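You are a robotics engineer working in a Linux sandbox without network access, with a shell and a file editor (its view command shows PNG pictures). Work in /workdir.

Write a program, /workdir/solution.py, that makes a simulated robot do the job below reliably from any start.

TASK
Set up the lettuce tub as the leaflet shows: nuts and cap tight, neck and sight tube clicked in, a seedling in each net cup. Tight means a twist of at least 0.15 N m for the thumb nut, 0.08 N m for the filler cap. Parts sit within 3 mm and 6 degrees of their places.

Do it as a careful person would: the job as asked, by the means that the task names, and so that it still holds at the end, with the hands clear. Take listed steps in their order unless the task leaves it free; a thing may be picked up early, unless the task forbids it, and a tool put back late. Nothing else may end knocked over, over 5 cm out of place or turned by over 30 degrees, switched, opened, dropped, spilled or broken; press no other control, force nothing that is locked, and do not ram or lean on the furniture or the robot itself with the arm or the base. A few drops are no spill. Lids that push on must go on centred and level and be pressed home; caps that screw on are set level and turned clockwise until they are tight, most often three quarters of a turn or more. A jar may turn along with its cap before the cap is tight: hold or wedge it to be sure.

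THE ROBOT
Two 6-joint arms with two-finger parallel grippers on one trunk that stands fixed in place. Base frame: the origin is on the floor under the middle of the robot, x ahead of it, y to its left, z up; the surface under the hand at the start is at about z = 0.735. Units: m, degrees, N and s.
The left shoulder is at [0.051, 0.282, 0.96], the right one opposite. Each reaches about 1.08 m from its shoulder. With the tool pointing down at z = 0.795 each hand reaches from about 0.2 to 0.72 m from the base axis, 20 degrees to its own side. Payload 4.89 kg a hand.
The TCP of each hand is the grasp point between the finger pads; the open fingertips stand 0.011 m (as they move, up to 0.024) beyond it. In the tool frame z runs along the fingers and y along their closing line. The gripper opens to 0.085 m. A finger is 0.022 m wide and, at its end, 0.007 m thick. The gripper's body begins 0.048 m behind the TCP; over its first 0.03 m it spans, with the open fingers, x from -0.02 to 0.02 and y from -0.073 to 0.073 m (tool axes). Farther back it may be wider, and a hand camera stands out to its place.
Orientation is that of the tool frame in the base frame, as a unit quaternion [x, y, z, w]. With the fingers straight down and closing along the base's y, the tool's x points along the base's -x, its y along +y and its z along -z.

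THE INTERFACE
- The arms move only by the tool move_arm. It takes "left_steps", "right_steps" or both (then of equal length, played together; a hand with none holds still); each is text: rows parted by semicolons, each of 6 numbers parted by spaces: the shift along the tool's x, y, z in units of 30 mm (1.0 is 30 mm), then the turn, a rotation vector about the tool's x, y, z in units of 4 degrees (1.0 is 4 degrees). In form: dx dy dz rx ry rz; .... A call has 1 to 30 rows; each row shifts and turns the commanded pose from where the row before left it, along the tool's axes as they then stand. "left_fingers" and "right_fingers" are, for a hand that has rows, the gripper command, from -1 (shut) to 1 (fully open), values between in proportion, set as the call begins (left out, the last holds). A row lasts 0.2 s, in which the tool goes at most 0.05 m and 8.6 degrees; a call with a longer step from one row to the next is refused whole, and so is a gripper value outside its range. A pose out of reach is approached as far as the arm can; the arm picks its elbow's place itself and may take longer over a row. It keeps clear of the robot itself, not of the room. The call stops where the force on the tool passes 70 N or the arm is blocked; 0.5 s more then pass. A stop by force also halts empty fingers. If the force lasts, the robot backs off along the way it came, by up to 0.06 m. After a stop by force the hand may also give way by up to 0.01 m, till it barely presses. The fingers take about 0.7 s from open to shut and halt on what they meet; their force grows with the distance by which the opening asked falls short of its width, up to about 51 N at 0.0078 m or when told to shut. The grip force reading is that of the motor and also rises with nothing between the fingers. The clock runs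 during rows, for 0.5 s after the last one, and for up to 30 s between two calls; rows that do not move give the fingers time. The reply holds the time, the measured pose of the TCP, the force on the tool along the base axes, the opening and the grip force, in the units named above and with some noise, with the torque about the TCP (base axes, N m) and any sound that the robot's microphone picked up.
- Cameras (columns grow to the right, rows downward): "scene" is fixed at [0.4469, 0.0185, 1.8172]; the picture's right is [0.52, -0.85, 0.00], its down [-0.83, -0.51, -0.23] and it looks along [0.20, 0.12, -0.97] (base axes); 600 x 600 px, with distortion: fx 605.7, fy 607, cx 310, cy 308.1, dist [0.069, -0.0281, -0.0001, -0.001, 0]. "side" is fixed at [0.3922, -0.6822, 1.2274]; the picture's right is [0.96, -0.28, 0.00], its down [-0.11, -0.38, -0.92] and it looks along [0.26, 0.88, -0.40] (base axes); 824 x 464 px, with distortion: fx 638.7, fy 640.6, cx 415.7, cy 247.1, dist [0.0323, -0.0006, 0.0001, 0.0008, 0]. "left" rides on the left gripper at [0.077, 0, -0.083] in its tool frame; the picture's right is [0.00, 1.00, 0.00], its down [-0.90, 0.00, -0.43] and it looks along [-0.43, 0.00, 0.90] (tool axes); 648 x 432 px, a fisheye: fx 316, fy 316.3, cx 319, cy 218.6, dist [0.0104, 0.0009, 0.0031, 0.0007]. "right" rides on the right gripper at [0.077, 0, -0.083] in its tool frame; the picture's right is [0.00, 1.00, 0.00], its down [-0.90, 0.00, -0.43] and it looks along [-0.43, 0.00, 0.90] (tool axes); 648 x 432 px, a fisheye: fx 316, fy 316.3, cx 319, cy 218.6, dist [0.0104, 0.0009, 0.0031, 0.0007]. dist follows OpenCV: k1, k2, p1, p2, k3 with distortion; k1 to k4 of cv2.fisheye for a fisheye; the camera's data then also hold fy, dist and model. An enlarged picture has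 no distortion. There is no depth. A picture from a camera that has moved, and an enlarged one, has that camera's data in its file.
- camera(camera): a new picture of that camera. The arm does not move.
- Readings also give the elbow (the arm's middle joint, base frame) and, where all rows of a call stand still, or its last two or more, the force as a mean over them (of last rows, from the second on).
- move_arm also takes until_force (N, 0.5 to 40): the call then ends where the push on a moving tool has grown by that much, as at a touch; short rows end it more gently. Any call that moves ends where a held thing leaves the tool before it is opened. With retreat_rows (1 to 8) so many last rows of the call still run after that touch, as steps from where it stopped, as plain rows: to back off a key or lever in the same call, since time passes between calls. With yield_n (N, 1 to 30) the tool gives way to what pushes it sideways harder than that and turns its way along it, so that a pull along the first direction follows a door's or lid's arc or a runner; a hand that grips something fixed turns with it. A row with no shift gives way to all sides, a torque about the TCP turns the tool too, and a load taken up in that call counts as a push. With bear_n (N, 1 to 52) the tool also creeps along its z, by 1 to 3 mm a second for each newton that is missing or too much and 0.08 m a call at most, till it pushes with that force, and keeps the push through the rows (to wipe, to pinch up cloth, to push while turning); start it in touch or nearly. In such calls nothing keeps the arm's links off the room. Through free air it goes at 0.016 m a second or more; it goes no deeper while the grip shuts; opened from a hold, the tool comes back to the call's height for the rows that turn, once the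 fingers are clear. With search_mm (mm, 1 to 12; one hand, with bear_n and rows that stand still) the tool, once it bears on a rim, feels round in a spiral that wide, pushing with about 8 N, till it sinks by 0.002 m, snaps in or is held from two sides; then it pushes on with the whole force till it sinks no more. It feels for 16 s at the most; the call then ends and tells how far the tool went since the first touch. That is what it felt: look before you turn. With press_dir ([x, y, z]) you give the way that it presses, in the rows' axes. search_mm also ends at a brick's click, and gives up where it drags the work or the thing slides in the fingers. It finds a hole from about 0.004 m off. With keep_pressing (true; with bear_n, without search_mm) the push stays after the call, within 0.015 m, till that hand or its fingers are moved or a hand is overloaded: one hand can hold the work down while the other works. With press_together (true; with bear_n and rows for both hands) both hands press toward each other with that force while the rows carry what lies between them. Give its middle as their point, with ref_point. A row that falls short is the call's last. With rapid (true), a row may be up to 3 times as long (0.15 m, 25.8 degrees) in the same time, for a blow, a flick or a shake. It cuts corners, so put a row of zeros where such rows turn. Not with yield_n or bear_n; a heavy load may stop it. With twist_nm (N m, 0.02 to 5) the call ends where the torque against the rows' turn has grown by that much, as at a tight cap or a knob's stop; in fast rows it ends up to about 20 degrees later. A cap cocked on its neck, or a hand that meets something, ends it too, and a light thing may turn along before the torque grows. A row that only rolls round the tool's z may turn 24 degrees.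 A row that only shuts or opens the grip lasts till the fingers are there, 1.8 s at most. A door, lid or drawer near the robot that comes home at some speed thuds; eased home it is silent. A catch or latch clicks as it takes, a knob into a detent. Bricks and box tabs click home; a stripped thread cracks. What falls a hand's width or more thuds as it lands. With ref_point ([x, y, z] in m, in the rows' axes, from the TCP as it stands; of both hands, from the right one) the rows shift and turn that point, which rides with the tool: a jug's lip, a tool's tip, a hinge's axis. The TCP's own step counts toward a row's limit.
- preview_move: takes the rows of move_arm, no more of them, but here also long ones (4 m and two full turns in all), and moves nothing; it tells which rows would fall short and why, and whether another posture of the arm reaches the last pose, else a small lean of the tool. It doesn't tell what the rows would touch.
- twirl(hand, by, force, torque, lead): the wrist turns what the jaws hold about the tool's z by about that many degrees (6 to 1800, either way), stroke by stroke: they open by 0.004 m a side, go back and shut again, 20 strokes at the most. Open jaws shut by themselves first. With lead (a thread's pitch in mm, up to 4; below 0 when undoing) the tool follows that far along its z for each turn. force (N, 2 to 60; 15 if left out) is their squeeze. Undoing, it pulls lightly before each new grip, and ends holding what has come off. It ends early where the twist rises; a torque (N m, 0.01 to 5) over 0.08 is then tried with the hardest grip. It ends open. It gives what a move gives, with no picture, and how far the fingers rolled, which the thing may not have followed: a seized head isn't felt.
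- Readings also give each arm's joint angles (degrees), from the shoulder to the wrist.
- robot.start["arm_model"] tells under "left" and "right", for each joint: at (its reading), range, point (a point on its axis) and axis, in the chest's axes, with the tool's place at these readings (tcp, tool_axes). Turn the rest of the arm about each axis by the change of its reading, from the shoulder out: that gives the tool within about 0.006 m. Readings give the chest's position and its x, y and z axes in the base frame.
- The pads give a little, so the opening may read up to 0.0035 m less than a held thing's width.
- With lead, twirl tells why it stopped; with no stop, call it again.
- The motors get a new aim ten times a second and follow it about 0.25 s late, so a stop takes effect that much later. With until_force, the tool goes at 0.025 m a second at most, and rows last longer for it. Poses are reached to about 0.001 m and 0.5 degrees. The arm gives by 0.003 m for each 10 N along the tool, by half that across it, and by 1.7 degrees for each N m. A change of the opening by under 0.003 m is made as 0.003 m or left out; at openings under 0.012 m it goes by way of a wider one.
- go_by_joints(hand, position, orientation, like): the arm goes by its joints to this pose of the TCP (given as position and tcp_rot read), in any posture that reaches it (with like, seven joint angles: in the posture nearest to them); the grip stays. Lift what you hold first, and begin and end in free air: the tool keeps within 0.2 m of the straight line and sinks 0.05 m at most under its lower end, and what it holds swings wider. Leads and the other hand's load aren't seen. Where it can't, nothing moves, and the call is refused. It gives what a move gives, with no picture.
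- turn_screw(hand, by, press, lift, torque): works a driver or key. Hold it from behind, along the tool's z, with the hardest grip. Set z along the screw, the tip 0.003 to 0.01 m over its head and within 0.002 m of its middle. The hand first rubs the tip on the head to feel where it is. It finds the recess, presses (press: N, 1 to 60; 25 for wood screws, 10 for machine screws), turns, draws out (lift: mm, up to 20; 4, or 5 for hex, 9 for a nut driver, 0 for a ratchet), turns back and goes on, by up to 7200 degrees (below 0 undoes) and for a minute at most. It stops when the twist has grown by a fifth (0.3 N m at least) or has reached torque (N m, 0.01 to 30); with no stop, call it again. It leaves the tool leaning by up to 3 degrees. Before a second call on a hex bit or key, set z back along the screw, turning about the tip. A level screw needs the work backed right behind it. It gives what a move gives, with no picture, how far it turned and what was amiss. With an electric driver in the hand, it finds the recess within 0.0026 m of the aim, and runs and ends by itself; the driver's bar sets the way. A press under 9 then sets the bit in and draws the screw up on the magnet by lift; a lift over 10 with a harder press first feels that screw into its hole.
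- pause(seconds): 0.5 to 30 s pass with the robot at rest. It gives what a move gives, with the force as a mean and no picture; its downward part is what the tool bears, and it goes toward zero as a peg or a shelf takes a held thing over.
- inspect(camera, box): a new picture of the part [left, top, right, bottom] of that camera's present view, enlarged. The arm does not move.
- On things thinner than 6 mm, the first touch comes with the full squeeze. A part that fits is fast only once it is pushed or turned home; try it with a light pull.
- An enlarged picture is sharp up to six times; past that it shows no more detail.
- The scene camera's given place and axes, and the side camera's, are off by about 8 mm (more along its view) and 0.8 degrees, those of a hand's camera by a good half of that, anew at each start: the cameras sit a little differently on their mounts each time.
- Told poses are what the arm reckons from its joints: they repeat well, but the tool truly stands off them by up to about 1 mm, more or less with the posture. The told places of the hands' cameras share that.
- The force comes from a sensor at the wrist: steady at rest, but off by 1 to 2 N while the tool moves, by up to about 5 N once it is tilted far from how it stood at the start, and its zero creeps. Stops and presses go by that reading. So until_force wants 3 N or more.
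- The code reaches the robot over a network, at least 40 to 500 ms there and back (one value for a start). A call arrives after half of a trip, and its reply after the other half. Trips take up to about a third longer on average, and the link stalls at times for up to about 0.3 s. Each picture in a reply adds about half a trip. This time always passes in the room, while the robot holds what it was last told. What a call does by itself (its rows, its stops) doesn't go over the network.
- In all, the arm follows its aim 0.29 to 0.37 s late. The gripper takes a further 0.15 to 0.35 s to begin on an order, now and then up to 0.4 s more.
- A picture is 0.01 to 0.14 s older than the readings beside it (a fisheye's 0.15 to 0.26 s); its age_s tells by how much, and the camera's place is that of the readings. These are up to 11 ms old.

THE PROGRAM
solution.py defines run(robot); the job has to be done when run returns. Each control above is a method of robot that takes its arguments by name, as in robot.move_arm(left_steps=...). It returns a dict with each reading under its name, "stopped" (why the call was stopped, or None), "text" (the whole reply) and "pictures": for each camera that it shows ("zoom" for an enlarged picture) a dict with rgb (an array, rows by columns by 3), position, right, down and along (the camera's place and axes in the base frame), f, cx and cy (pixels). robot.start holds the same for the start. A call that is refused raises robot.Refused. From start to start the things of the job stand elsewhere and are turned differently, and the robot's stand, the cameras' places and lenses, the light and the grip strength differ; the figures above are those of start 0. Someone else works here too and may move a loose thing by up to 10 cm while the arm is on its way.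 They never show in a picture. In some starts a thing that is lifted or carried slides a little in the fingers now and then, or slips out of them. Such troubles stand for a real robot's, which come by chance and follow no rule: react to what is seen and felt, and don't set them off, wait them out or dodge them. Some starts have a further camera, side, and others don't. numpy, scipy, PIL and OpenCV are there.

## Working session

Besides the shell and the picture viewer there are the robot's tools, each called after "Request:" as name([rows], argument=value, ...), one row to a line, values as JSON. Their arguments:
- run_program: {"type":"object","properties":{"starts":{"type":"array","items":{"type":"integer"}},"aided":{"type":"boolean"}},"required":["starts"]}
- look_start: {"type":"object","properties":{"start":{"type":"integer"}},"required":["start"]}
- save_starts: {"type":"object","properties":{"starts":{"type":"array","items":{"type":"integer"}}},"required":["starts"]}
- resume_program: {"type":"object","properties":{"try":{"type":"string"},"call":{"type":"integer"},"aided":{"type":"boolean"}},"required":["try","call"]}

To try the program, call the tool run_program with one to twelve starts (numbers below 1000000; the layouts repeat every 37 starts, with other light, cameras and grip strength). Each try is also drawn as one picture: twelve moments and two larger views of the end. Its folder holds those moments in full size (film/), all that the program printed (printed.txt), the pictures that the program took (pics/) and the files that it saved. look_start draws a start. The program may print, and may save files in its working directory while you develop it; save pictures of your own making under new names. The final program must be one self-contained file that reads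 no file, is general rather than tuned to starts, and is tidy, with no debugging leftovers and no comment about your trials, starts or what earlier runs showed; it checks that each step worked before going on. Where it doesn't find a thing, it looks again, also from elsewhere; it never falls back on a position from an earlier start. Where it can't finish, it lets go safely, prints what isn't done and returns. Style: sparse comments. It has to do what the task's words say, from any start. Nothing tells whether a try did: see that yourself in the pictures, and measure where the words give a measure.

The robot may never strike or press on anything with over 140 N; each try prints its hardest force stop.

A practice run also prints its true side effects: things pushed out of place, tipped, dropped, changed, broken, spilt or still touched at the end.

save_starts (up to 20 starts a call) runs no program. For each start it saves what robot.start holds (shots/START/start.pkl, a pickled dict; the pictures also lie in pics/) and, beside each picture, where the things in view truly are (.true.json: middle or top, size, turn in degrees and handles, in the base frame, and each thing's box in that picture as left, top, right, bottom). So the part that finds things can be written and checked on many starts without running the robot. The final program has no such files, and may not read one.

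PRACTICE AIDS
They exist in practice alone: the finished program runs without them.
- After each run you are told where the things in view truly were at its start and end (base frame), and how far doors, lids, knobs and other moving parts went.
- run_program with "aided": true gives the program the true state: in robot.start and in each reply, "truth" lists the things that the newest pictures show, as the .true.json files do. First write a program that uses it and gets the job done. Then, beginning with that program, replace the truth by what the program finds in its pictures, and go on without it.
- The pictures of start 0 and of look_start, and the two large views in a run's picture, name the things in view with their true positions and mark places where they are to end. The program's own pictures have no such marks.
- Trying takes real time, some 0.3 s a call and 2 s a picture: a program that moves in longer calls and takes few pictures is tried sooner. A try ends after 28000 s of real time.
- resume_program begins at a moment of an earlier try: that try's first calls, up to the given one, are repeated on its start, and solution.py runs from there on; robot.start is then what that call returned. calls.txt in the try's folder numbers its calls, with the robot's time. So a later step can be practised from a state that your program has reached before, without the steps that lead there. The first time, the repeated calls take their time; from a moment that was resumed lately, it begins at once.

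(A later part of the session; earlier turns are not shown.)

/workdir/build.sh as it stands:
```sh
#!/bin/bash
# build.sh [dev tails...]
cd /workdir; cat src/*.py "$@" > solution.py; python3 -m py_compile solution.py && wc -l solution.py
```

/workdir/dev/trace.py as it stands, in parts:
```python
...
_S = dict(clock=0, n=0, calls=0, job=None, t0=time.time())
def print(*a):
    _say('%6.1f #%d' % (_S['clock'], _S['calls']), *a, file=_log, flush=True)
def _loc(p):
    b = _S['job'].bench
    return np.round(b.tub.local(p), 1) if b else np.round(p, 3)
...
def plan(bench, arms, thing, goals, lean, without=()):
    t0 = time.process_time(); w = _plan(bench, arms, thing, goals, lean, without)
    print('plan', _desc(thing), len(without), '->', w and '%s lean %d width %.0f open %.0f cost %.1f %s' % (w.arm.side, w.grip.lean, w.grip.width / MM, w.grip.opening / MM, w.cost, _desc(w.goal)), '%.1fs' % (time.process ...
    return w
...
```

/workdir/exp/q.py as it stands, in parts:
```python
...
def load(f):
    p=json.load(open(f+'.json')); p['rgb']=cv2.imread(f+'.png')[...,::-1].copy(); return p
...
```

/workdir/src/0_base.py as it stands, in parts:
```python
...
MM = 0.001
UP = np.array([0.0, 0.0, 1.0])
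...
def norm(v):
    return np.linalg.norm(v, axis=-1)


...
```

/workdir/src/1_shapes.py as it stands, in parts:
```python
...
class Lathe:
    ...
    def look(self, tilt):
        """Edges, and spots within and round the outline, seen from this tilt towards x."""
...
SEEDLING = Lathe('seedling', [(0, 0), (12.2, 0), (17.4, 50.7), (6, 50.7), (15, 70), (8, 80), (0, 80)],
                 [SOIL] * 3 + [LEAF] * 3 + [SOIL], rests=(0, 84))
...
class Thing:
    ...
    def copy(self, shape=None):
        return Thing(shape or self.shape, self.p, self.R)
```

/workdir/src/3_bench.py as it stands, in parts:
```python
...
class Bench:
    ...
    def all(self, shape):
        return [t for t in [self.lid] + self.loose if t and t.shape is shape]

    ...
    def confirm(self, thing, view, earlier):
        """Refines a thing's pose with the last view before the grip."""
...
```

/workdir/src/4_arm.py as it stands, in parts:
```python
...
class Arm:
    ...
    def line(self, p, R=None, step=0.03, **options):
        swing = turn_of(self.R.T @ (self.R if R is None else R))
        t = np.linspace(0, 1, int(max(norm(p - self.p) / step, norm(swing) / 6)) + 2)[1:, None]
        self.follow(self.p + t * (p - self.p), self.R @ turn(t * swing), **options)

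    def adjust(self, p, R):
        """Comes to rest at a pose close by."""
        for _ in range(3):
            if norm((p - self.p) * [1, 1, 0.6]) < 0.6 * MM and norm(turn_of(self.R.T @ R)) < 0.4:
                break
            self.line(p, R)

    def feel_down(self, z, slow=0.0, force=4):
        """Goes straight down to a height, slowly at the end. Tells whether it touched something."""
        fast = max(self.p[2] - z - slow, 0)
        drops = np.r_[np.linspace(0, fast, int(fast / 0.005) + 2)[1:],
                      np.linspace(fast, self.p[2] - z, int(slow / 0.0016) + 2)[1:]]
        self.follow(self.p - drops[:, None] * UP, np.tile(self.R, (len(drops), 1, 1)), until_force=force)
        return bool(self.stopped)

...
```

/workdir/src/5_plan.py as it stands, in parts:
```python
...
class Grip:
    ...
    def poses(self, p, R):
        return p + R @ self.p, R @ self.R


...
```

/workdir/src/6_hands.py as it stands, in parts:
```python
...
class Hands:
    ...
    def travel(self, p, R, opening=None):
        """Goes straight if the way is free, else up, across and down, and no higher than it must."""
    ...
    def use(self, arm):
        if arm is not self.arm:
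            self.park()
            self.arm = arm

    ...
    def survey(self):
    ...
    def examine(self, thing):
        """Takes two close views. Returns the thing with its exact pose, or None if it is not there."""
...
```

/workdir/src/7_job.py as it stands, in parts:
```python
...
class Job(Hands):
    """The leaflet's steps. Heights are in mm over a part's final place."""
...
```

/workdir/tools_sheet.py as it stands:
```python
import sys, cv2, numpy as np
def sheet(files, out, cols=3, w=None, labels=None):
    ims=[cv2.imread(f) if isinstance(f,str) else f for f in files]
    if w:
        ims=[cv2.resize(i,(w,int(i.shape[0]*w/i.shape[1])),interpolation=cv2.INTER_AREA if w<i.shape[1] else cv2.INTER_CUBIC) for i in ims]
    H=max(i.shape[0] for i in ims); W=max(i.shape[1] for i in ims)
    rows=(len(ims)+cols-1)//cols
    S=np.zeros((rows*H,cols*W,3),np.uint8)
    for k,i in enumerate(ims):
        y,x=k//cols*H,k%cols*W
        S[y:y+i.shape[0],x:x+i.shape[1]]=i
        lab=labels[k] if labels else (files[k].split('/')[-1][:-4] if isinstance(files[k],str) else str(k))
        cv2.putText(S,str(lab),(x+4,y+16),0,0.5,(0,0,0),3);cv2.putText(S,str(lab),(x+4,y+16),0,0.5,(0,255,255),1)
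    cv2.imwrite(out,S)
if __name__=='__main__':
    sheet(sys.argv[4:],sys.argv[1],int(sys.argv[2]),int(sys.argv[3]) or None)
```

```bash
cd /workdir && ls runs | tr '\n' ' '; echo; cat exp/m4.py; for r in runs/01[2-7]*; do if grep -q -i 'seedl' $r/solution.py && grep -q 'ask' $r/log.txt 2>/dev/null; then echo $r; fi; done; tail -40 runs/016_start*/printed.txt | cut -c1-200 | tail -60
```

```text
002_start0 003_start0 004_start3 005_start0 006_start0 007_start0 008_start0 009_start0 010_start0 010_start1 010_start2 010_start3 011_start0 011_start1 011_start10 011_start11 011_start2 011_start3 011_start4 011_start5 011_start6 011_start7 011_start8 011_start9 012_start0 012_start6 013_start0 013_start6 014_start0 014_start1 014_start2 014_start3 015_start2 015_start3 016_start3 017_start0 017_start1 017_start10 017_start11 017_start2 017_start3 017_start4 017_start5 017_start6 017_start7 017_start8 017_start9 018_start4 019_start0 019_start1 019_start10 019_start11 019_start2 019_start3 019_start5 019_start6 019_start7 019_start8 019_start9 020_start1 020_start10 020_start2 020_start3 020_start5 020_start8 020_start9 
import sys; sys.path.insert(0,'exp'); sys.path.insert(0,'.')
from sor0 import *
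from tools_sheet import sheet
L=pickle.load(open('runs/009_start0/log.pkl','rb')); fix=np.load('tmp/fix0_left.npy')
V=[View(l['pic'],fix if l['cam']=='left' else None) for l in L]
ims=[]
def do(name,prof,par,c,a,vs,**k):
    vs=[V[i] if isinstance(i,int) else i for i in vs]
    par,c,a,P,sh=fitshape(prof,par,np.array(c),a,vs,**k); print(name,par,c,a,sh.ravel().round(1))
    for v,s in list(zip(vs,sh))[:3]: ims.append(overlay(v,P,c,a,s,600))
    return par,c,a
tube=lambda r0,h0,r1,h1,r2,h2,r3,h3,r4,g1,g2:[(0,0),(r0,0),(r0,h0),(r1,h0),(r1,h1),(r2,h1),(r2,g1),(r2,g2),(r2,h2),(r3,h2),(r3,h3),(r4,h3+1),(0,h3+1)]
v=V[13]; k=648/300
b=v.onz(np.array([163,45.])*k,0.7555); t=v.onz(np.array([163,193.])*k,0.753); print(b,t)
par,c,a=do('tube',tube,dict(r0=7.3,h0=7,r1=11.6,h1=11,r2=9,h2=58,r3=9.1,h3=63.4,r4=7.5,g1=31,g2=51),b,unit(t-b),[13],reaches=(14,10,8,5,3,3,2),fixz=True)
l=L[13]; 
Rg=L[14]['R']
ct=Rg.T@(c-np.array([0.7841,-0.0362,0.7705])); at=Rg.T@a; print('expected in tool',ct,at)
ct[1]=0; at[1]=0
for i in(14,15,16):
    l=L[i]; p2,c2,a2=do('held',tube,par,l['p']+l['R']@ct,l['R']@unit(at),[i],freepar=False,reaches=(20,14,10,8,5,3,3,2))
    ct,at=l['R'].T@(c2-l['p']),l['R'].T@a2; print('   in tool',ct,at)
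sheet(ims,'tmp/a.png',4,480)
runs/013_start0
runs/013_start6
runs/014_start0
runs/014_start1
runs/014_start2
runs/014_start3
```

```bash
cd /workdir && for r in 015_start2 015_start3 016_start3; do echo == $r; ls runs/$r | tr '\n' ' '; tail -32 runs/$r/solution.py | cut -c1-200; done | head -90; cat runs/016_start3/log.txt 2>/dev/null | tail -5 | cut -c1-200
```

```text
== 015_start2
calls.txt film film.png log.txt pics printed.txt solution.py views.pkl def run(robot):
    try: _run(_Robot(robot))
    except Exception: print(traceback.format_exc()); _say('CRASH')
    print('end: real %.0f s, cpu %.0f s' % (time.time() - _S['t0'], time.process_time()))
def _assemble(self):
    bench = self.bench
    seeds = sorted(bench.all(SEEDLING), key=lambda t: -t.p[1])
    for k, t in enumerate(seeds[:6]):
        try:
            thing = self.examine(t)
            if not thing or thing.tilt > 1: continue
            way = plan(bench, self.arms, thing, [thing.copy()], 10)
            if not way: continue
            arm, grip = way.arm, way.grip
            self.use(arm)
            p, R = grip.poses(thing.p, thing.R)
            self.travel(p + 0.055 * UP, R, grip.opening)
            bench.confirm(thing, arm.look(thing.middle, 0.06), self.views)
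            p, R = grip.poses(thing.p, thing.R)
            arm.adjust(p * [1, 1, 0] + arm.p * UP, R); arm.feel_down(p[2], 6 * MM, 5); arm.adjust(p, R)
            out = []
            for ask in np.arange(36.0, 24, -0.7):
                arm.grip((ask + 5) * MM); arm.grip(ask * MM); a = (arm.width / MM, arm.squeeze, '!' if arm.stopped else '')
                arm.play(np.zeros((3, 6)))
                out.append('%.1f:%.1f/%.1f%s>%.1f/%.1f%s' % (ask, *a, arm.width / MM, arm.squeeze, '!' if arm.stopped else ''))
                if arm.squeeze > (2, 3, 4, 6, 8, 11)[k]: break
            print('SEED', k, np.round(thing.p, 3).tolist(), 'yaw %.0f' % np.degrees(np.arctan2(R[1, 1], R[0, 1])), 'lean', grip.lean, *out)
            arm.look(thing.at(0, 0, 45), 0.04)
            self.let_go(grip.opening)
        except Trouble as e:
            print('SEED trouble', e); self.let_go(0.05)
Job.assemble = _assemble
== 015_start3
calls.txt film film.png log.txt pics printed.txt solution.py views.pkl def run(robot):
    try: _run(_Robot(robot))
    except Exception: print(traceback.format_exc()); _say('CRASH')
    print('end: real %.0f s, cpu %.0f s' % (time.time() - _S['t0'], time.process_time()))
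def _assemble(self):
    bench = self.bench
    seeds = sorted(bench.all(SEEDLING), key=lambda t: -t.p[1])
    for k, t in enumerate(seeds[:6]):
        try:
            thing = self.examine(t)
            if not thing or thing.tilt > 1: continue
            way = plan(bench, self.arms, thing, [thing.copy()], 10)
            if not way: continue
            arm, grip = way.arm, way.grip
            self.use(arm)
            p, R = grip.poses(thing.p, thing.R)
            self.travel(p + 0.055 * UP, R, grip.opening)
            bench.confirm(thing, arm.look(thing.middle, 0.06), self.views)
            p, R = grip.poses(thing.p, thing.R)
            arm.adjust(p * [1, 1, 0] + arm.p * UP, R); arm.feel_down(p[2], 6 * MM, 5); arm.adjust(p, R)
            out = []
            for ask in np.arange(36.0, 24, -0.7):
                arm.grip((ask + 5) * MM); arm.grip(ask * MM); a = (arm.width / MM, arm.squeeze, '!' if arm.stopped else '')
                arm.play(np.zeros((3, 6)))
                out.append('%.1f:%.1f/%.1f%s>%.1f/%.1f%s' % (ask, *a, arm.width / MM, arm.squeeze, '!' if arm.stopped else ''))
                if arm.squeeze > (2, 3, 4, 6, 8, 11)[k]: break
            print('SEED', k, np.round(thing.p, 3).tolist(), 'yaw %.0f' % np.degrees(np.arctan2(R[1, 1], R[0, 1])), 'lean', grip.lean, *out)
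            arm.look(thing.at(0, 0, 45), 0.04)
            self.let_go(grip.opening)
        except Trouble as e:
            print('SEED trouble', e); self.let_go(0.05)
Job.assemble = _assemble
== 016_start3
calls.txt film film.png pics prev.pkl printed.txt solution.py     def seat_lid(self):
        bench = self.bench
        views = [self.view(bench.lid.p, 0.16, 0.16, roll) for roll in (60, -60)]
        align(bench.lid, views, np.array([2, 2, 0.3, 0.05, 0.05, 1]))


def run(robot):
    job = Job(robot)
    try:
        job.survey()
        job.assemble()
    except Trouble as trouble:
        print(f'Not done: {trouble}.')
    job.park()
def run(robot):
    import pickle, time
    job = Job(robot); out = []
    job.arm = job.right; job.park(); job.arm = job.left; job.park()
    rng = np.random.default_rng(int(job.left.camera.shift[0] + robot.start['left_position'][0] * 1e4))
    for arm in (job.left, job.right):
        t0 = time.time()
        while time.time() - t0 < 200:
            p = rng.uniform([0.28, -0.45, 0.76], [0.7, 0.65, 1.15]); p[1] *= arm.mirror
```

```bash
cd /workdir && grep -h SEED runs/015_start*/log.txt | sed -e 's/>[0-9./!]*//g' | cut -c1-420
```

```text
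  90.4 #45 SEED trouble the seedling is no longer where it was
 168.9 #94 SEED 1 [0.829, 0.233, 0.744] yaw 30 lean 0 36.0:36.5/0.1 35.3:35.2/0.1 34.6:34.4/0.3 33.9:34.8/0.1 33.2:31.9/1.6 32.5:31.2/1.1 31.8:31.9/0.1! 31.1:31.5/0.8 30.4:30.8/1.1 29.7:30.4/1.3 29.0:29.6/1.3 28.3:29.3/2.0 27.6:27.2/4.2
 273.4 #161 SEED 2 [0.829, 0.163, 0.744] yaw 30 lean 0 36.0:36.5/0.0 35.3:35.2/0.0 34.6:34.4/0.2 33.9:34.8/0.3 33.2:34.0/1.0 32.5:32.9/0.2! 31.8:32.5/0.2 31.1:31.5/1.4 30.4:30.8/1.4 29.7:30.0/1.8 29.0:29.6/2.1 28.3:28.9/0.1! 27.6:25.3/25.2 26.9:27.6/1.3 26.2:27.2/1.5 25.5:26.4/2.4 24.8:26.8/3.6! 24.1:24.9/2.0
 370.3 #223 SEED 3 [0.829, 0.093, 0.744] yaw 30 lean 0 36.0:36.5/0.1 35.3:35.2/0.1 34.6:34.4/0.1 33.9:34.4/0.0 33.2:33.3/0.1 32.5:32.5/0.6 31.8:31.9/0.5 31.1:31.2/0.1! 30.4:30.4/0.6 29.7:29.6/0.7 29.0:29.3/1.0 28.3:28.3/1.5 27.6:27.9/2.0 26.9:27.6/2.3 26.2:25.6/6.0 25.5:24.9/7.3
 474.6 #289 SEED 4 [0.829, 0.024, 0.744] yaw 30 lean 0 36.0:36.9/2.2 35.3:34.4/3.0 34.6:34.8/3.1 33.9:34.0/2.4 33.2:32.9/0.1! 32.5:32.9/0.1 31.8:31.9/0.0 31.1:31.2/0.6 30.4:30.4/0.7 29.7:30.4/0.6 29.0:26.8/25.3 28.3:28.9/0.3 27.6:27.9/1.3 26.9:27.6/1.5 26.2:27.2/1.9 25.5:26.8/2.9 24.8:24.9/0.1! 24.1:24.3/1.1
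 588.9 #359 SEED 5 [0.83, -0.045, 0.744] yaw 135 lean 0 36.0:36.5/0.0 35.3:35.2/0.1 34.6:34.0/0.1 33.9:34.0/0.0 33.2:33.3/0.5 32.5:32.9/0.5 31.8:31.9/0.9 31.1:30.8/1.8 30.4:30.8/2.0 29.7:30.4/1.8 29.0:30.0/1.9 28.3:28.3/3.8 27.6:27.2/5.8 26.9:27.6/3.3 26.2:27.9/4.4! 25.5:26.0/2.1 24.8:26.0/2.4 24.1:24.3/0.2!
 129.9 #78 SEED 0 [0.781, 0.405, 0.744] yaw 150 lean 0 36.0:36.4/0.0 35.3:35.4/0.1 34.6:34.3/0.6 33.9:34.7/0.9 33.2:32.0/1.2 32.5:32.6/0.7 31.8:32.3/1.1 31.1:31.6/1.3 30.4:31.3/1.3
 204.9 #126 SEED 1 [0.781, 0.335, 0.744] yaw 45 lean 0 36.0:36.4/0.1 35.3:35.4/0.0 34.6:34.3/0.1 33.9:34.3/0.0 33.2:33.7/0.0 32.5:32.6/0.5 31.8:32.0/0.6 31.1:31.3/1.1 30.4:30.9/1.7 29.7:30.3/2.2 29.0:29.9/2.6 28.3:28.6/4.6
 295.7 #186 SEED 2 [0.782, 0.263, 0.744] yaw 30 lean 0 36.0:36.4/0.0 35.3:35.4/0.1 34.6:34.3/0.4 33.9:34.7/0.5 33.2:33.7/0.5 32.5:31.6/2.0 31.8:31.6/1.5 31.1:30.9/2.3 30.4:31.3/2.0 29.7:29.6/3.6 29.0:38.4/0.1! 28.3:28.6/0.7 27.6:27.9/1.5 26.9:27.5/2.2 26.2:27.2/2.9 25.5:24.8/6.2
 375.3 #239 SEED 3 [0.783, 0.266, 0.744] yaw 150 lean 0 36.0:36.0/0.0 35.3:34.7/0.0 34.6:34.7/0.1 33.9:34.0/0.1 33.2:33.3/0.7 32.5:32.3/0.9 31.8:32.3/1.0 31.1:30.3/2.1 30.4:29.9/1.8 29.7:30.3/2.0 29.0:29.9/2.0 28.3:28.6/3.0 27.6:28.9/3.5 26.9:26.9/6.9
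 477.1 #308 SEED 4 [0.782, 0.193, 0.744] yaw 30 lean 0 36.0:36.4/0.1 35.3:35.4/0.1 34.6:34.3/0.1 33.9:34.3/0.1 33.2:33.7/0.1 32.5:32.6/0.7 31.8:32.0/0.6 31.1:31.6/0.9 30.4:30.9/2.2 29.7:30.3/2.1 29.0:29.2/2.7 28.3:27.9/4.7 27.6:27.2/5.9 26.9:26.9/0.1! 26.2:26.5/1.2 25.5:25.8/1.6 24.8:25.5/2.2 24.1:25.2/2.5
 577.0 #373 SEED 5 [0.782, 0.123, 0.744] yaw 30 lean 0 36.0:36.0/1.8 35.3:34.3/3.1 34.6:37.1/8.1! 33.9:34.7/2.0 33.2:33.7/0.1 32.5:32.6/0.5 31.8:32.0/0.7 31.1:31.6/1.1 30.4:31.3/1.8 29.7:30.9/2.6 29.0:29.2/0.1! 28.3:28.9/1.2 27.6:28.6/1.8 26.9:26.9/2.8 26.2:27.9/3.3! 25.5:26.5/1.7 24.8:25.8/2.4 24.1:24.1/4.4
```

```bash
cd /workdir && cat > dev/x_seed.py <<'E'
WAYS = [(36.7, 32.2), (36.3, 31.8), (36.6, 33.5, 30.4), (35.7, 32.6, 29.5), (35.5, 31.0), (37, 32.7)]
def _assemble(self):
    self.survey()
    bench = self.bench
    seeds = sorted(bench.all(SEEDLING), key=lambda t: -t.p[1])
    shift = int(self.left.robot.start['left_position'][0] * 1e4) % 6
    for k, t in enumerate(seeds[:6]):
        steps = WAYS[(k + shift) % 6]
        try:
            thing = self.examine(t)
            if not thing or thing.tilt > 1: continue
            way = plan(bench, self.arms, thing, [thing.copy()], 20)
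            if not way: continue
            arm, grip = way.arm, way.grip
            self.use(arm)
            p, R = grip.poses(thing.p, thing.R)
            self.travel(p + 0.055 * UP, R, grip.opening)
            bench.confirm(thing, arm.look(thing.middle, 0.06), self.views)
            p, R = grip.poses(thing.p, thing.R)
            arm.adjust(p * [1, 1, 0] + arm.p * UP, R); arm.feel_down(p[2], 6 * MM, 5); arm.adjust(p, R)
            out = []
            for cycle in range(3):
                s = ''
                for ask in steps:
                    arm.grip(ask * MM)
                    if ask < 34: s += ' %.1f/%.1f%s' % (arm.width / MM, arm.squeeze, '!' * bool(arm.stopped))
                arm.line(p + 0.03 * UP, step=0.008)
                s += ' up %.1f/%.1f%s' % (arm.width / MM, arm.squeeze, '!' * bool(arm.stopped))
                arm.look(thing.middle + 0.03 * UP, 0.08)
                T = [u for u in _S['reply']['truth'] if 'seedl' in u['name'] and norm((np.array(u['centre']) - thing.p)[:2]) < 0.02]
                s += ' rise %.0f' % (T[0]['centre'][2] * 1000 - 786) if T else ' ?'
                arm.feel_down(p[2], 6 * MM, 3)
                arm.grip(grip.opening); arm.adjust(p, R)
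                out.append(s)
            print('SEED', _loc(thing.p)[:2].round(), steps[-1], 'lean', grip.lean, ' |'.join(out))
            arm.line(arm.p + 0.06 * UP, step=0.015)
        except Trouble as e:
            print('SEED trouble', e); self.arm.grip(0.05); self.arm.line(self.arm.p + 0.06 * UP, step=0.015)
Job.assemble = _assemble
E
./build.sh dev/trace.py dev/x_seed.py && python3 -c "import solution" && rm -f log.txt; python3 - <<'E'
import pickle
for s in range(12):
    try: d=pickle.load(open(f'/workdir/shots/{s}/start.pkl','rb')); print(s,int(d['left_position'][0]*1e4)%6,end=' | ')
    except Exception as e: print(s,e)
E
```

```text
1697 solution.py
0 1 | 1 1 | 2 0 | 3 4 | 4 2 | 5 2 | 6 5 | 7 4 | 8 2 | 9 1 | 10 1 | 11 5 | 
```

Request:
run_program(starts=[2,3,5,6,10], aided=true)

```text
start 2: the program ran to its end; ended at 372 s after 207 calls; force stops 0; side effects: none; picture: runs/021_start2/film.png
truly, at the start (base frame, m): level float middle [0.448, -0.235, 0.783], turned 2.0 degrees; holed tub lid middle [0.705, 0.41, 0.77], turned 0.0 degrees; net cup middle [0.639, -0.085, 0.767], turned 99.0 degrees; lettuce seedling middle [0.83, 0.304, 0.786], turned -90.0 degrees; net cup middle [0.495, -0.089, 0.758], turned -99.0 degrees; lettuce seedling middle [0.831, 0.234, 0.786], turned -23.0 degrees; net cup middle [0.668, -0.214, 0.767], turned -15.0 degrees; lettuce seedling middle [0.831, 0.166, 0.786], turned 44.0 degrees; net cup middle [0.745, -0.085, 0.767], turned -90.0 degrees; lettuce seedling middle [0.83, 0.096, 0.786], turned 111.0 degrees; net cup middle [0.911, -0.152, 0.756], turned -104.0 degrees; lettuce seedling middle [0.829, 0.025, 0.786], turned 178.0 degrees; net cup middle [0.745, -0.255, 0.767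], turned -90.0 degrees; lettuce seedling middle [0.829, -0.046, 0.786], turned -115.0 degrees; thumb nut middle [0.433, -0.096, 0.742], turned -9.0 degrees; thumb nut middle [0.593, -0.228, 0.751], turned 134.0 degrees
truly, at the end (base frame, m): level float middle [0.448, -0.235, 0.783], turned 2.0 degrees; holed tub lid middle [0.705, 0.41, 0.77], turned 0.0 degrees; net cup middle [0.639, -0.085, 0.767], turned 99.0 degrees; lettuce seedling middle [0.83, 0.304, 0.786], turned -90.0 degrees; net cup middle [0.495, -0.089, 0.758], turned -99.0 degrees; lettuce seedling middle [0.831, 0.235, 0.786], turned -21.0 degrees; net cup middle [0.668, -0.214, 0.767], turned -15.0 degrees; lettuce seedling middle [0.831, 0.165, 0.786], turned 46.0 degrees; net cup middle [0.745, -0.085, 0.767], turned -90.0 degrees; lettuce seedling middle [0.831, 0.095, 0.786], turned 111.0 degrees; net cup middle [0.911, -0.152, 0.756], turned -104.0 degrees; lettuce seedling middle [0.83, 0.026, 0.786], turned 178.0 degrees; net cup middle [0.745, -0.255, 0.767], turned -90.0 degrees; lettuce seedling middle [0.829, -0.046, 0.786], turned -115.0 degrees; thumb nut middle [0.433, -0.096, 0.742], turned -9.0 degrees; thumb nut middle [0.593, -0.228, 0.751], turned 134.0 degrees

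start 3: the program ran to its end; ended at 347 s after 200 calls; force stops 0; side effects: lt plant4 broken; picture: runs/021_start3/film.png
truly, at the start (base frame, m): level float middle [0.356, -0.01, 0.783], turned 4.0 degrees; holed tub lid middle [0.655, 0.51, 0.77], turned 0.0 degrees; net cup middle [0.592, -0.033, 0.767], turned 160.0 degrees; lettuce seedling middle [0.78, 0.404, 0.786], turned -90.0 degrees; net cup middle [0.422, -0.013, 0.758], turned -166.0 degrees; lettuce seedling middle [0.781, 0.334, 0.786], turned -23.0 degrees; net cup middle [0.651, -0.157, 0.767], turned 45.0 degrees; lettuce seedling middle [0.781, 0.266, 0.786], turned 44.0 degrees; net cup middle [0.684, 0.026, 0.767], turned -72.0 degrees; lettuce seedling middle [0.78, 0.196, 0.786], turned 111.0 degrees; net cup middle [0.723, -0.06, 0.767], turned 96.0 degrees; lettuce seedling middle [0.779, 0.125, 0.786], turned 178.0 degrees; net cup middle [0.739, -0.168, 0.767], turned -122.0 degrees; lettuce seedling middle [0.78, 0.054, 0.786], turned -115.0 degrees; thumb nut middle [0.555, -0.118, 0.751], turned 118.0 degrees; thumb nut middle [0.507, 0.011, 0.751], turned -109.0 degrees
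truly, at the end (base frame, m): level float middle [0.356, -0.01, 0.783], turned 4.0 degrees; holed tub lid middle [0.655, 0.51, 0.77], turned 0.0 degrees; net cup middle [0.592, -0.033, 0.767], turned 160.0 degrees; lettuce seedling middle [0.78, 0.404, 0.786], turned -88.0 degrees; net cup middle [0.422, -0.013, 0.758], turned -166.0 degrees; lettuce seedling middle [0.781, 0.334, 0.786], turned -23.0 degrees; net cup middle [0.651, -0.157, 0.767], turned 45.0 degrees; lettuce seedling middle [0.781, 0.265, 0.786], turned 46.0 degrees; net cup middle [0.684, 0.026, 0.767], turned -72.0 degrees; lettuce seedling middle [0.779, 0.196, 0.786], turned 112.0 degrees; net cup middle [0.723, -0.06, 0.767], turned 96.0 degrees; lettuce seedling middle [0.78, 0.125, 0.786], turned 178.0 degrees; net cup middle [0.739, -0.168, 0.767], turned -122.0 degrees; lettuce seedling middle [0.78, 0.054, 0.786], turned -115.0 degrees; thumb nut middle [0.555, -0.118, 0.751], turned 118.0 degrees; thumb nut middle [0.507, 0.011, 0.751], turned -109.0 degrees

start 5: the program ran to its end; ended at 346 s after 192 calls; force stops 0; side effects: lt plant1 broken; picture: runs/021_start5/film.png
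truly, at the start (base frame, m): level float middle [0.68, -0.13, 0.792], turned -90.0 degrees; holed tub lid middle [0.805, 0.36, 0.77], turned 0.0 degrees; net cup middle [0.569, -0.265, 0.758], turned -96.0 degrees; lettuce seedling middle [0.93, 0.254, 0.786], turned -90.0 degrees; net cup middle [0.76, -0.195, 0.767], turned -22.0 degrees; lettuce seedling middle [0.931, 0.185, 0.786], turned -23.0 degrees; net cup middle [0.731, -0.299, 0.767], turned 62.0 degrees; lettuce seedling middle [0.931, 0.116, 0.786], turned 44.0 degrees; net cup middle [0.845, -0.135, 0.767], turned -90.0 degrees; lettuce seedling middle [0.93, 0.046, 0.786], turned 111.0 degrees; net cup middle [0.845, -0.22, 0.767], turned -90.0 degrees; lettuce seedling middle [0.929, -0.025, 0.786], turned 178.0 degrees; net cup middle [0.958, -0.187, 0.767], turned -1.0 degrees; lettuce seedling middle [0.783, -0.128, 0.786], turned -177.0 degrees; thumb nut middle [0.647, -0.184, 0.751], turned -88.0 degrees; thumb nut middle [0.486, -0.243, 0.742], turned -64.0 degrees
truly, at the end (base frame, m): level float middle [0.68, -0.13, 0.792], turned -90.0 degrees; holed tub lid middle [0.805, 0.36, 0.77], turned 0.0 degrees; net cup middle [0.569, -0.265, 0.758], turned -96.0 degrees; lettuce seedling middle [0.93, 0.254, 0.786], turned -90.0 degrees; net cup middle [0.76, -0.195, 0.767], turned -22.0 degrees; lettuce seedling middle [0.932, 0.185, 0.786], turned -22.0 degrees; net cup middle [0.731, -0.299, 0.767], turned 62.0 degrees; lettuce seedling middle [0.931, 0.115, 0.786], turned 47.0 degrees; net cup middle [0.845, -0.135, 0.767], turned -90.0 degrees; lettuce seedling middle [0.929, 0.047, 0.786], turned 111.0 degrees; net cup middle [0.845, -0.22, 0.767], turned -90.0 degrees; lettuce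 seedling middle [0.929, -0.025, 0.786], turned 178.0 degrees; net cup middle [0.958, -0.187, 0.767], turned -1.0 degrees; lettuce seedling middle [0.783, -0.129, 0.786], turned -174.0 degrees; thumb nut middle [0.647, -0.184, 0.751], turned -88.0 degrees; thumb nut middle [0.486, -0.243, 0.742], turned -64.0 degrees

start 6: the program ran to its end; ended at 347 s after 211 calls; force stops 0; side effects: none; picture: runs/021_start6/film.png
truly, at the start (base frame, m): level float middle [0.574, -0.177, 0.749], turned -90.0 degrees; holed tub lid middle [0.805, 0.46, 0.77], turned 0.0 degrees; net cup middle [0.735, -0.041, 0.767], turned 86.0 degrees; lettuce seedling middle [0.93, 0.354, 0.786], turned -90.0 degrees; net cup middle [0.76, -0.12, 0.767], turned -90.0 degrees; lettuce seedling middle [0.931, 0.284, 0.786], turned -23.0 degrees; net cup middle [0.76, -0.205, 0.767], turned -90.0 degrees; lettuce seedling middle [0.931, 0.216, 0.786], turned 44.0 degrees; net cup middle [0.845, -0.035, 0.767], turned -90.0 degrees; lettuce seedling middle [0.93, 0.146, 0.786], turned 111.0 degrees; net cup middle [0.845, -0.12, 0.767], turned -90.0 degrees; lettuce seedling middle [0.929, 0.075, 0.786], turned 178.0 degrees; net cup middle [0.845, -0.205, 0.767], turned -90.0 degrees; lettuce seedling middle [0.929, 0.004, 0.786], turned -115.0 degrees; thumb nut middle [0.504, -0.163, 0.742], turned -32.0 degrees; thumb nut middle [0.684, -0.236, 0.751], turned -68.0 degrees
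truly, at the end (base frame, m): level float middle [0.574, -0.177, 0.749], turned -90.0 degrees; holed tub lid middle [0.805, 0.46, 0.77], turned 0.0 degrees; net cup middle [0.735, -0.041, 0.767], turned 86.0 degrees; lettuce seedling middle [0.93, 0.354, 0.786], turned -90.0 degrees; net cup middle [0.76, -0.12, 0.767], turned -90.0 degrees; lettuce seedling middle [0.932, 0.285, 0.786], turned -25.0 degrees; net cup middle [0.76, -0.205, 0.767], turned -90.0 degrees; lettuce seedling middle [0.932, 0.215, 0.786], turned 46.0 degrees; net cup middle [0.845, -0.035, 0.767], turned -90.0 degrees; lettuce seedling middle [0.93, 0.146, 0.786], turned 115.0 degrees; net cup middle [0.845, -0.12, 0.767], turned -90.0 degrees; lettuce seedling middle [0.929, 0.075, 0.786], turned 177.0 degrees; net cup middle [0.845, -0.205, 0.767], turned -90.0 degrees; lettuce seedling middle [0.93, 0.005, 0.786], turned -115.0 degrees; thumb nut middle [0.504, -0.163, 0.742], turned -32.0 degrees; thumb nut middle [0.684, -0.236, 0.751], turned -68.0 degrees

start 10: the program ran to its end; ended at 323 s after 202 calls; force stops 0; side effects: none; picture: runs/021_start10/film.png
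truly, at the start (base frame, m): level float middle [0.522, 0.001, 0.783], turned -91.0 degrees; holed tub lid middle [0.755, 0.51, 0.77], turned 0.0 degrees; net cup middle [0.535, -0.143, 0.758], turned -106.0 degrees; lettuce seedling middle [0.88, 0.404, 0.786], turned -90.0 degrees; net cup middle [0.709, -0.018, 0.767], turned -90.0 degrees; lettuce seedling middle [0.881, 0.334, 0.786], turned -23.0 degrees; net cup middle [0.73, -0.146, 0.767], turned 108.0 degrees; lettuce seedling middle [0.834, 0.276, 0.786], turned 2.0 degrees; net cup middle [0.785, 0.029, 0.767], turned -134.0 degrees; lettuce seedling middle [0.88, 0.196, 0.786], turned 111.0 degrees; net cup middle [0.795, -0.07, 0.767], turned -90.0 degrees; lettuce seedling middle [0.879, 0.125, 0.786], turned 178.0 degrees; net cup middle [0.806, -0.167, 0.767], turned -106.0 degrees; lettuce seedling middle [0.88, 0.054, 0.786], turned -115.0 degrees; thumb nut middle [0.578, -0.028, 0.746], turned 153.0 degrees; thumb nut middle [0.65, -0.17, 0.751], turned -125.0 degrees
truly, at the end (base frame, m): level float middle [0.522, 0.001, 0.783], turned -91.0 degrees; holed tub lid middle [0.755, 0.51, 0.77], turned 0.0 degrees; net cup middle [0.535, -0.143, 0.758], turned -106.0 degrees; lettuce seedling middle [0.88, 0.404, 0.786], turned -90.0 degrees; net cup middle [0.709, -0.018, 0.767], turned -90.0 degrees; lettuce seedling middle [0.881, 0.335, 0.786], turned -24.0 degrees; net cup middle [0.73, -0.146, 0.767], turned 108.0 degrees; lettuce seedling middle [0.835, 0.275, 0.786], turned 2.0 degrees; net cup middle [0.785, 0.029, 0.767], turned -134.0 degrees; lettuce seedling middle [0.879, 0.196, 0.786], turned 112.0 degrees; net cup middle [0.795, -0.07, 0.767], turned -90.0 degrees;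 lettuce seedling middle [0.879, 0.124, 0.786], turned 178.0 degrees; net cup middle [0.806, -0.167, 0.767], turned -106.0 degrees; lettuce seedling middle [0.88, 0.053, 0.786], turned -114.0 degrees; thumb nut middle [0.578, -0.028, 0.746], turned 153.0 degrees; thumb nut middle [0.65, -0.17, 0.751], turned -125.0 degrees
```

```bash
cd /workdir && for s in 2 3 5 6 10; do echo == $s; grep -h SEED runs/021_start$s/log.txt | sed -e 's/.*SEED//' -e 's/  */ /g' | cut -c1-220; done
```

```text
== 2
 [170. 106.] 31.8 lean 0 32.5/1.0 up 32.5/0.5 rise 30 | 31.9/0.8 up 31.5/0.8 rise 29 | 31.9/0.9 up 31.9/0.5 rise 28
 [170. 38.] 30.4 lean 0 33.3/0.0 30.4/1.2 up 30.4/1.2 rise 29 | 33.3/0.0 30.4/0.9 up 30.4/0.5 rise 30 | 34.0/0.1 30.0/1.4 up 30.0/1.5 rise 29
 [171. -34.] 29.5 lean 0 33.3/0.7 28.9/3.0 up 28.9/3.5 rise 29 | 33.3/0.6 28.9/3.9 up 28.9/2.9 rise 29 | 33.3/0.2 28.9/3.8 up 28.9/3.6 rise 29
 [ 172. -103.] 31.0 lean 0 31.5/1.7 up 31.5/1.1 rise 30 | 31.2/2.2 up 30.8/1.6 rise 30 | 30.8/2.5 up 30.8/1.9 rise 30
 [ 172. -102.] 32.7 lean 0 33.3/0.5 up 33.3/0.3 rise 29 | 31.5/1.8 up 31.5/1.8 rise 29 | 31.5/1.6 up 31.5/1.3 rise 31
== 3
 [169. 176.] 31.0 lean 0 30.3/2.5 up 30.3/1.6 rise 29 | 31.3/1.0 up 31.3/1.1 rise 29 | 31.3/0.8 up 31.3/1.1 rise 30
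 [170. 106.] 32.7 lean 0 31.6/1.5 up 31.6/1.1 rise 30 | 33.3/0.3 up 33.3/0.3 rise 30 | 31.6/1.0 up 31.6/1.2 rise 29
 [170. 38.] 31.8 lean 0 32.3/0.3 up 32.3/0.4 rise 30 | 32.3/0.3 up 32.3/0.7 rise 30 | 32.3/0.2 up 32.3/0.0 rise 30
 [170. -34.] 30.4 lean 0 33.7/0.3 30.9/0.5! up 30.9/0.6 rise 30 | 33.7/0.2 30.9/0.5 up 30.9/0.1 rise 29 | 33.7/0.1 30.9/0.2 up 30.9/0.0 rise 29
 [ 171. -102.] 29.5 lean 0 32.6/0.8 29.6/0.1! up 29.9/0.2 rise 30 | 32.6/0.0 29.9/0.3 up 29.9/0.4 rise 30 | 32.6/0.1 29.9/0.0 up 29.9/0.2 rise 30
== 5
 [169. 106.] 29.5 lean -10 33.3/0.1 29.2/2.3 up 29.2/2.0 rise 29 | 33.3/0.0 29.9/0.0! up 29.9/0.1 rise 0 | 33.3/0.0 29.9/0.2 up 29.9/0.1 rise 0
 [170. 36.] 31.0 lean -20 30.3/2.4 up 30.3/1.0 rise 30 | 31.3/1.0 up 31.3/0.7 rise 30 | 31.6/0.9 up 31.6/0.5 rise 29
 [170. -34.] 32.7 lean -20 33.3/0.4 up 33.3/0.6 rise 30 | 33.7/0.6 up 33.7/0.4 rise 30 | 32.6/0.2 up 32.6/0.2 rise 29
 [ 171. -105.] 32.2 lean -20 32.6/1.0 up 32.3/0.5 rise 29 | 33.3/1.3! up 32.6/0.3 rise 30 | 32.3/1.5 up 32.3/0.5 rise 29
 [ 26. -209.] 31.8 lean 0 30.9/1.9 up 30.3/1.6 rise 28 | 32.3/0.3 up 32.3/0.7 rise 30 | 32.3/0.3 up 32.3/0.8 rise 30
== 6
 [171. 105.] 32.2 lean 0 32.8/0.7 up 32.8/0.4 rise 30 | 31.2/1.6 up 31.2/2.3 rise 29 | 31.2/1.5 up 31.2/1.8 rise 30
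 [170. 36.] 31.8 lean 0 32.4/0.5 up 32.4/0.3 rise 30 | 32.0/1.3 up 32.0/0.7 rise 29 | 32.0/0.5 up 32.0/0.7 rise 30
 [170. -36.] 30.4 lean -10 33.6/0.2 30.4/2.0 up 30.4/2.0 rise 30 | 34.0/0.0 30.8/1.5 up 30.8/1.8 rise 30 | 33.2/0.1 30.8/1.6 up 30.8/1.8 rise 29
 [ 170. -105.] 29.5 lean -10 33.2/0.2 29.2/3.6 up 29.2/3.4 rise 28 | 32.8/1.0 29.2/3.3 up 29.2/3.7 rise 29 | 32.8/0.7 30.0/3.4 up 29.6/2.6 rise 29
 [ 170. -173.] 31.0 lean -20 30.0/2.5 up 30.0/2.1 rise 28 | 30.4/1.7 up 30.4/2.2 rise 30 | 31.6/1.5 up 31.6/1.4 rise 29
== 10
 [171. 105.] 30.4 lean 0 33.6/0.4 30.7/1.9 up 30.7/2.0 rise 30 | 33.3/0.4 31.4/1.8 up 31.4/1.9 rise 28 | 33.9/0.3 30.7/2.1 up 30.7/1.7 rise 28
 [124. 46.] 29.5 lean 0 32.3/0.5 30.1/2.9 up 30.1/2.2 rise 29 | 33.3/0.3 29.4/3.0 up 29.4/2.9 rise 29 | 33.3/0.5 29.4/3.4 up 29.4/2.8 rise 29
 [170. -35.] 31.0 lean 0 31.7/1.5 up 31.7/1.0 rise 29 | 34.9/1.5! up 31.4/1.3 rise 29 | 31.7/1.7 up 31.7/1.9 rise 30
 [ 171. -105.] 32.7 lean 0 32.6/1.2 up 32.6/0.8 rise 29 | 32.6/0.6 up 32.6/0.7 rise 29 | 33.3/0.6 up 33.3/0.7 rise 29
 [ 170. -175.] 32.2 lean -10 32.3/0.6 up 32.3/0.6 rise 29 | 32.3/0.2 up 32.3/0.1 rise 30 | 32.3/0.4 up 32.3/0.4 rise 30
```

```bash
cd /workdir
grep -v '^        ' runs/020_start1/log.txt | awk '{n=substr($2,2)+0; if (n>=660 && n<=900) print}' | sed -e 's/  */ /g' | cut -c1-170 | head -50; echo ...; grep -v '^        ' runs/020_start1/log.txt | awk '{n=substr($2,2)+0; if (n>=1225) print}' | sed -e 's/  */ /g' | cut -c1-170 | head -30; grep survey runs/020_start1/log.txt | sed -e 's/  */ /g'
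```

```text
1796.4 #665 examine seedling@[143. 210.9 -54.7] t88 s0.89 -> seedling@[142.7 214. -56.9] t86 s0.56 [177, 178]
1796.4 #665 plan seedling@[-244.8 -60.5 -66.9] t84 s0.00 1 -> left lean -55 width 34 open 46 cost 8.6 seedling@[-205. -60. -79.] t0 s0.00 0.4s
1796.4 #665 plan seedling@[-239.2 -80.3 -66.9] t84 s0.00 1 -> left lean -55 width 34 open 48 cost 5.2 seedling@[-205. -60. -79.] t0 s0.00 0.4s
1796.4 #665 plan seedling@[-224.5 -94.7 -66.9] t84 s0.00 1 -> left lean -45 width 34 open 48 cost 4.2 seedling@[-205. -60. -79.] t0 s0.00 0.7s
1796.4 #665 plan seedling@[-204.5 -99.8 -66.9] t84 s0.00 1 -> left lean -32 width 34 open 48 cost 4.1 seedling@[-205. -60. -79.] t0 s0.00 0.8s
1796.4 #665 plan seedling@[-184.7 -94.2 -66.9] t84 s0.00 1 -> left lean 45 width 34 open 48 cost 4.2 seedling@[-205. -60. -79.] t0 s0.00 0.8s
1796.4 #665 plan seedling@[-170.3 -79.5 -66.9] t84 s0.00 1 -> left lean 45 width 34 open 48 cost 4.2 seedling@[-205. -60. -79.] t0 s0.00 0.7s
1796.4 #665 plan seedling@[-165.2 -59.5 -66.9] t84 s0.00 1 -> left lean 45 width 34 open 48 cost 4.2 seedling@[-205. -60. -79.] t0 s0.00 0.8s
1796.4 #665 plan seedling@[-170.8 -39.7 -66.9] t84 s0.00 1 -> left lean 45 width 34 open 48 cost 4.3 seedling@[-205. -60. -79.] t0 s0.00 0.7s
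1796.4 #665 plan seedling@[-185.5 -25.3 -66.9] t84 s0.00 1 -> left lean -32 width 34 open 48 cost 4.0 seedling@[-205. -60. -79.] t0 s0.00 0.8s
1796.4 #665 plan seedling@[-205.5 -20.2 -66.9] t84 s0.00 1 -> left lean -32 width 34 open 48 cost 3.9 seedling@[-205. -60. -79.] t0 s0.00 0.9s
1796.4 #665 plan seedling@[-225.3 -25.8 -66.9] t84 s0.00 1 -> left lean -32 width 34 open 48 cost 4.0 seedling@[-205. -60. -79.] t0 s0.00 1.0s
1796.4 #665 plan seedling@[-239.7 -40.5 -66.9] t84 s0.00 1 -> left lean -55 width 34 open 48 cost 5.3 seedling@[-205. -60. -79.] t0 s0.00 0.5s
1796.4 #665 plan seedling@[142.7 214. -56.9] t86 s0.56 0 -> left lean -90 width 34 open 48 cost 4.5 seedling@[-205.5 -20.2 -66.9] t84 s0.00 8.6s
1807.8 #667 confirm seedling@[142.5 214.4 -57. ] t88 s0.53 [-0.1 0.06 -1.53] shows 1.00
1843.0 #683 examine seedling@[-205.5 -20.2 -66.9] t84 s1.00 -> seedling@[-204.4 -20.3 -65.2] t86 s0.75 [180, 181]
1843.0 #683 plan seedling@[-204.4 -20.3 -65.2] t86 s0.75 0 -> left lean -32 width 34 open 48 cost 4.0 seedling@[-205. -240. -79.] t0 s0.00 0.9s
1847.7 #685 confirm seedling@[-204.4 -20.3 -66.4] t88 s0.58 [-0.37 -0.04 -1.99] shows 1.00
1877.7 #699 examine seedling@[-205. -240. -79.] t0 s1.00 -> seedling@[-203.3 -242.6 -79. ] t0 s0.82 [183, 184]
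1877.7 #699 plan seedling@[-203.3 -242.6 -79. ] t0 s0.82 0 -> left lean 0 width 34 open 48 cost 1.7 seedling@[-45.6 27.2 -21. ] t0 s0.00 0.9s
1880.9 #701 confirm seedling@[-203.1 -243. -79. ] t0 s0.78 [ 0.18 -0.44 -0. ] shows 1.00
1895.7 #707 load seedling@[-46.3 26.9 27.6] t1 s0.75 [-1.08 -0.21 1.83] [0.03 0.93 0.01] shows 0.94 view 186
1895.7 #707 drift [-1.78 -2.28 -0. ]
1907.4 #713 inplace seedling@[-47.7 28.7 -21. ] t0 s0.74 [-2.17 1.51 -0. ] True view 187
1919.1 #721 examine seedling@[114.3 -34.6 -70. ] t0 s0.56 -> None [190, 191]
1980.8 #754 examine seedling@[100.1 -63.2 -63.8] t75 s0.66 -> None [204, 205]
2013.9 #772 examine seedling@[116.5 -34.9 -70. ] t0 s0.75 -> None [212, 213]
2023.0 #778 examine seedling@[115.3 -42. -70. ] t0 s0.61 -> None [215, 216]
2032.1 #784 examine seedling@[116.3 -34.4 -70. ] t0 s0.57 -> None [218, 219]
2041.3 #790 examine seedling@[115.5 -42.4 -70. ] t0 s0.61 -> None [221, 222]
2050.6 #796 examine seedling@[116.2 -34.3 -70. ] t0 s0.57 -> None [224, 225]
2059.6 #802 examine seedling@[115.4 -38.8 -70. ] t0 s0.58 -> None [227, 228]
2068.9 #808 examine seedling@[116.2 -34.6 -70. ] t0 s0.62 -> None [230, 231]
2078.0 #814 examine seedling@[115. -42.3 -70. ] t0 s0.61 -> None [233, 234]
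2081.1 #816 Trying again: no seedling is in sight.
2083.2 #819 inplace seedling@[-46.3 -34.7 -21. ] t0 s0.00 [-0. 0.01 -0. ] False view 237
2086.7 #821 inplace seedling@[-46.4 -34.7 -21. ] t0 s0.00 [-0.03 0.05 -0. ] False view 238
2090.6 #823 inplace seedling@[-46.4 -34.7 -21. ] t0 s0.00 [-0.11 0.01 0. ] False view 239
2169.1 #867 examine seedling@[116.2 -35.2 -70. ] t0 s0.72 -> None [258, 259]
2178.2 #873 examine seedling@[115.1 -41.8 -70. ] t0 s0.63 -> None [261, 262]
2181.3 #875 Trying again: no seedling is in sight.
2183.5 #878 inplace seedling@[-46.4 -34.7 -21. ] t0 s0.00 [-0.06 0.05 -0. ] False view 265
2187.0 #880 inplace seedling@[-46.4 -34.8 -21. ] t0 s0.00 [-0.05 -0.01 0. ] False view 266
2190.9 #882 inplace seedling@[-46.4 -34.9 -21. ] t0 s0.00 [-0.06 -0.11 0. ] False view 267
...
2762.6 #1229 examine seedling@[115.3 -42. -70. ] t0 s0.63 -> None [433, 434]
2765.9 #1231 Trying again: no seedling is in sight.
2768.0 #1234 inplace seedling@[-46.3 -35. -21. ] t0 s0.00 [ 0.05 -0.26 0. ] False view 437
2771.6 #1236 inplace seedling@[-46.4 -34.6 -21. ] t0 s0.00 [-0.11 0.18 -0. ] False view 438
2775.5 #1238 inplace seedling@[-46.2 -34.8 -21. ] t0 s0.00 [ 0.12 -0.04 -0. ] False view 439
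2839.6 #1272 examine seedling@[181. -40. -59.1] t82 s0.62 -> None [453, 454]
2861.4 #1282 examine seedling@[ 92.3 -122.8 -47.3] t98 s0.56 -> seedling@[117.3 -34.1 -70. ] t0 s0.56 [457, 458]
2861.4 #1282 plan seedling@[117.3 -34.1 -70. ] t0 s0.56 0 -> left lean 0 width 34 open 40 cost 6.7 seedling@[-46.3 -34.7 -21. ] t0 s0.00 0.2s
2864.4 #1284 confirm seedling@[117. -34.9 -70. ] t0 s0.63 [-0.29 -0.85 -0. ] shows 1.00
2888.7 #1296 load seedling@[-46.5 -35.6 26.5] t4 s0.73 [-3.91 -0.15 3.46] [0.07 4. 0.03] shows 0.98 view 460
2888.7 #1296 drift [-0.49 -2.95 -0. ]
2900.5 #1302 inplace seedling@[-46.6 -34.7 -21. ] t0 s0.83 [-0.26 0.07 -0. ] True view 461
2903.4 #1305 inplace seedling@[ 42.9 88.1 -21. ] t0 s0.80 [-4.29 0.11 0. ] True view 463
2903.4 #1306 inplace seedling@[ 43.1 25.7 -21. ] t0 s0.89 [-3.3 -0.34 0. ] True view 464
2903.4 #1307 inplace seedling@[ 41.4 -34.6 -21. ] t0 s0.85 [-4.27 1.34 -0.01] True view 465
2903.4 #1308 inplace seedling@[-48.1 87.6 -21. ] t0 s0.91 [-3.33 -1.56 0. ] True view 466
2903.4 #1309 inplace seedling@[-46.8 26.2 -21. ] t0 s0.73 [-1.24 -1.08 -0. ] True view 467
2903.4 #1310 inplace seedling@[-47.5 -35.4 -21. ] t0 s0.76 [-1.18 -0.61 -0. ] True view 468
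2910.2 #1311 end: real 3764 s, cpu 157 s
 62.2 #38 survey None leaflet@[309.2 11.7 54.8] t61 s0.00 float@[-210.4 -332.9 -79. ] t0 s0.89 cap@[-164.4 -274.6 -79. ] t0 s0.94 cup@[ 2.6 -215.1 -70. ] t0 s0.97 cup@[ -25.2 -319.4 -70. ] t0 s0.96 nut@[-113.3 -402. -70. ] t0 s0.91 nut@[ -63.5 -411.2 -70. ] t0 s0.92 cup@[ 91.8 -190.9 -70. ] t0 s0.90 cup@[ 87.7 -298.3 -70. ] t0 s0.94 neck@[ 92.6 -378.7 -70. ] t0 s0.88 seedling@[ 171.4 -103. -70. ] t0 s0.75 tube@[-100.9 198.8 -63.5] t84 s0.73 cup@[ 170.7 -228.8 -70. ] t0 s0.88 seedling@[168.5 -33.5 -70. ] t0 s0.87 tube@[-90.6 254.6 -56.2] t96 s0.73 tube@[-69.4 254.9 -56. ] t96 s0.60 tube@[-92.5 276.2 -55.9] t96 s0.66 seedling@[168.6 36.5 -70. ] t0 s0.83 tube@[-29.4 203.9 -58.1] t93 s0.67 tube@[-94.5 290.9 -70. ] t0 s0.60 seedling@[167.1 107.2 -70. ] t0 s0.85 tube@[ 34.8 204.7 -62.8] t84 s0.72 tube@[-86.8 347.5 -61.3] t87 s0.63 tube@[-92.6 367.1 -57.1] t94 s0.73 seedling@[169.1 176.6 -70. ] t0 s0.77 tube@[103.5 212.8 -57.5] t92 s0.64 tube@[ 165.8 -504.8 -66.7] t94 s0.89 tube@[-40.2 363.3 -68.3] t75 s0.74 tube@[-83.5 358.8 -58.5] t92 s0.65 tube@[ 43.7 357.5 -49.7] t107 s0.69 tube@[178. 300.1 -59.1] t90 s0.63 tube@[174.9 260.6 -59. ] t91 s0.64 tube@[133.9 356.7 -70. ] t0 s0.61 tube@[100.4 363. -61.3] t86 s0.58 tube@[176. 368.8 -54.5] t98 s0.71 cup@[-275.3 -227.6 -79. ] t0 s0.89 tube@[ 38.7 218.7 -49. ] t110 s0.61 seedling@[115. -38.9 -70. ] t0 s0.72 tube@[ 71.8 200.7 -57.9] t93 s0.63
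```

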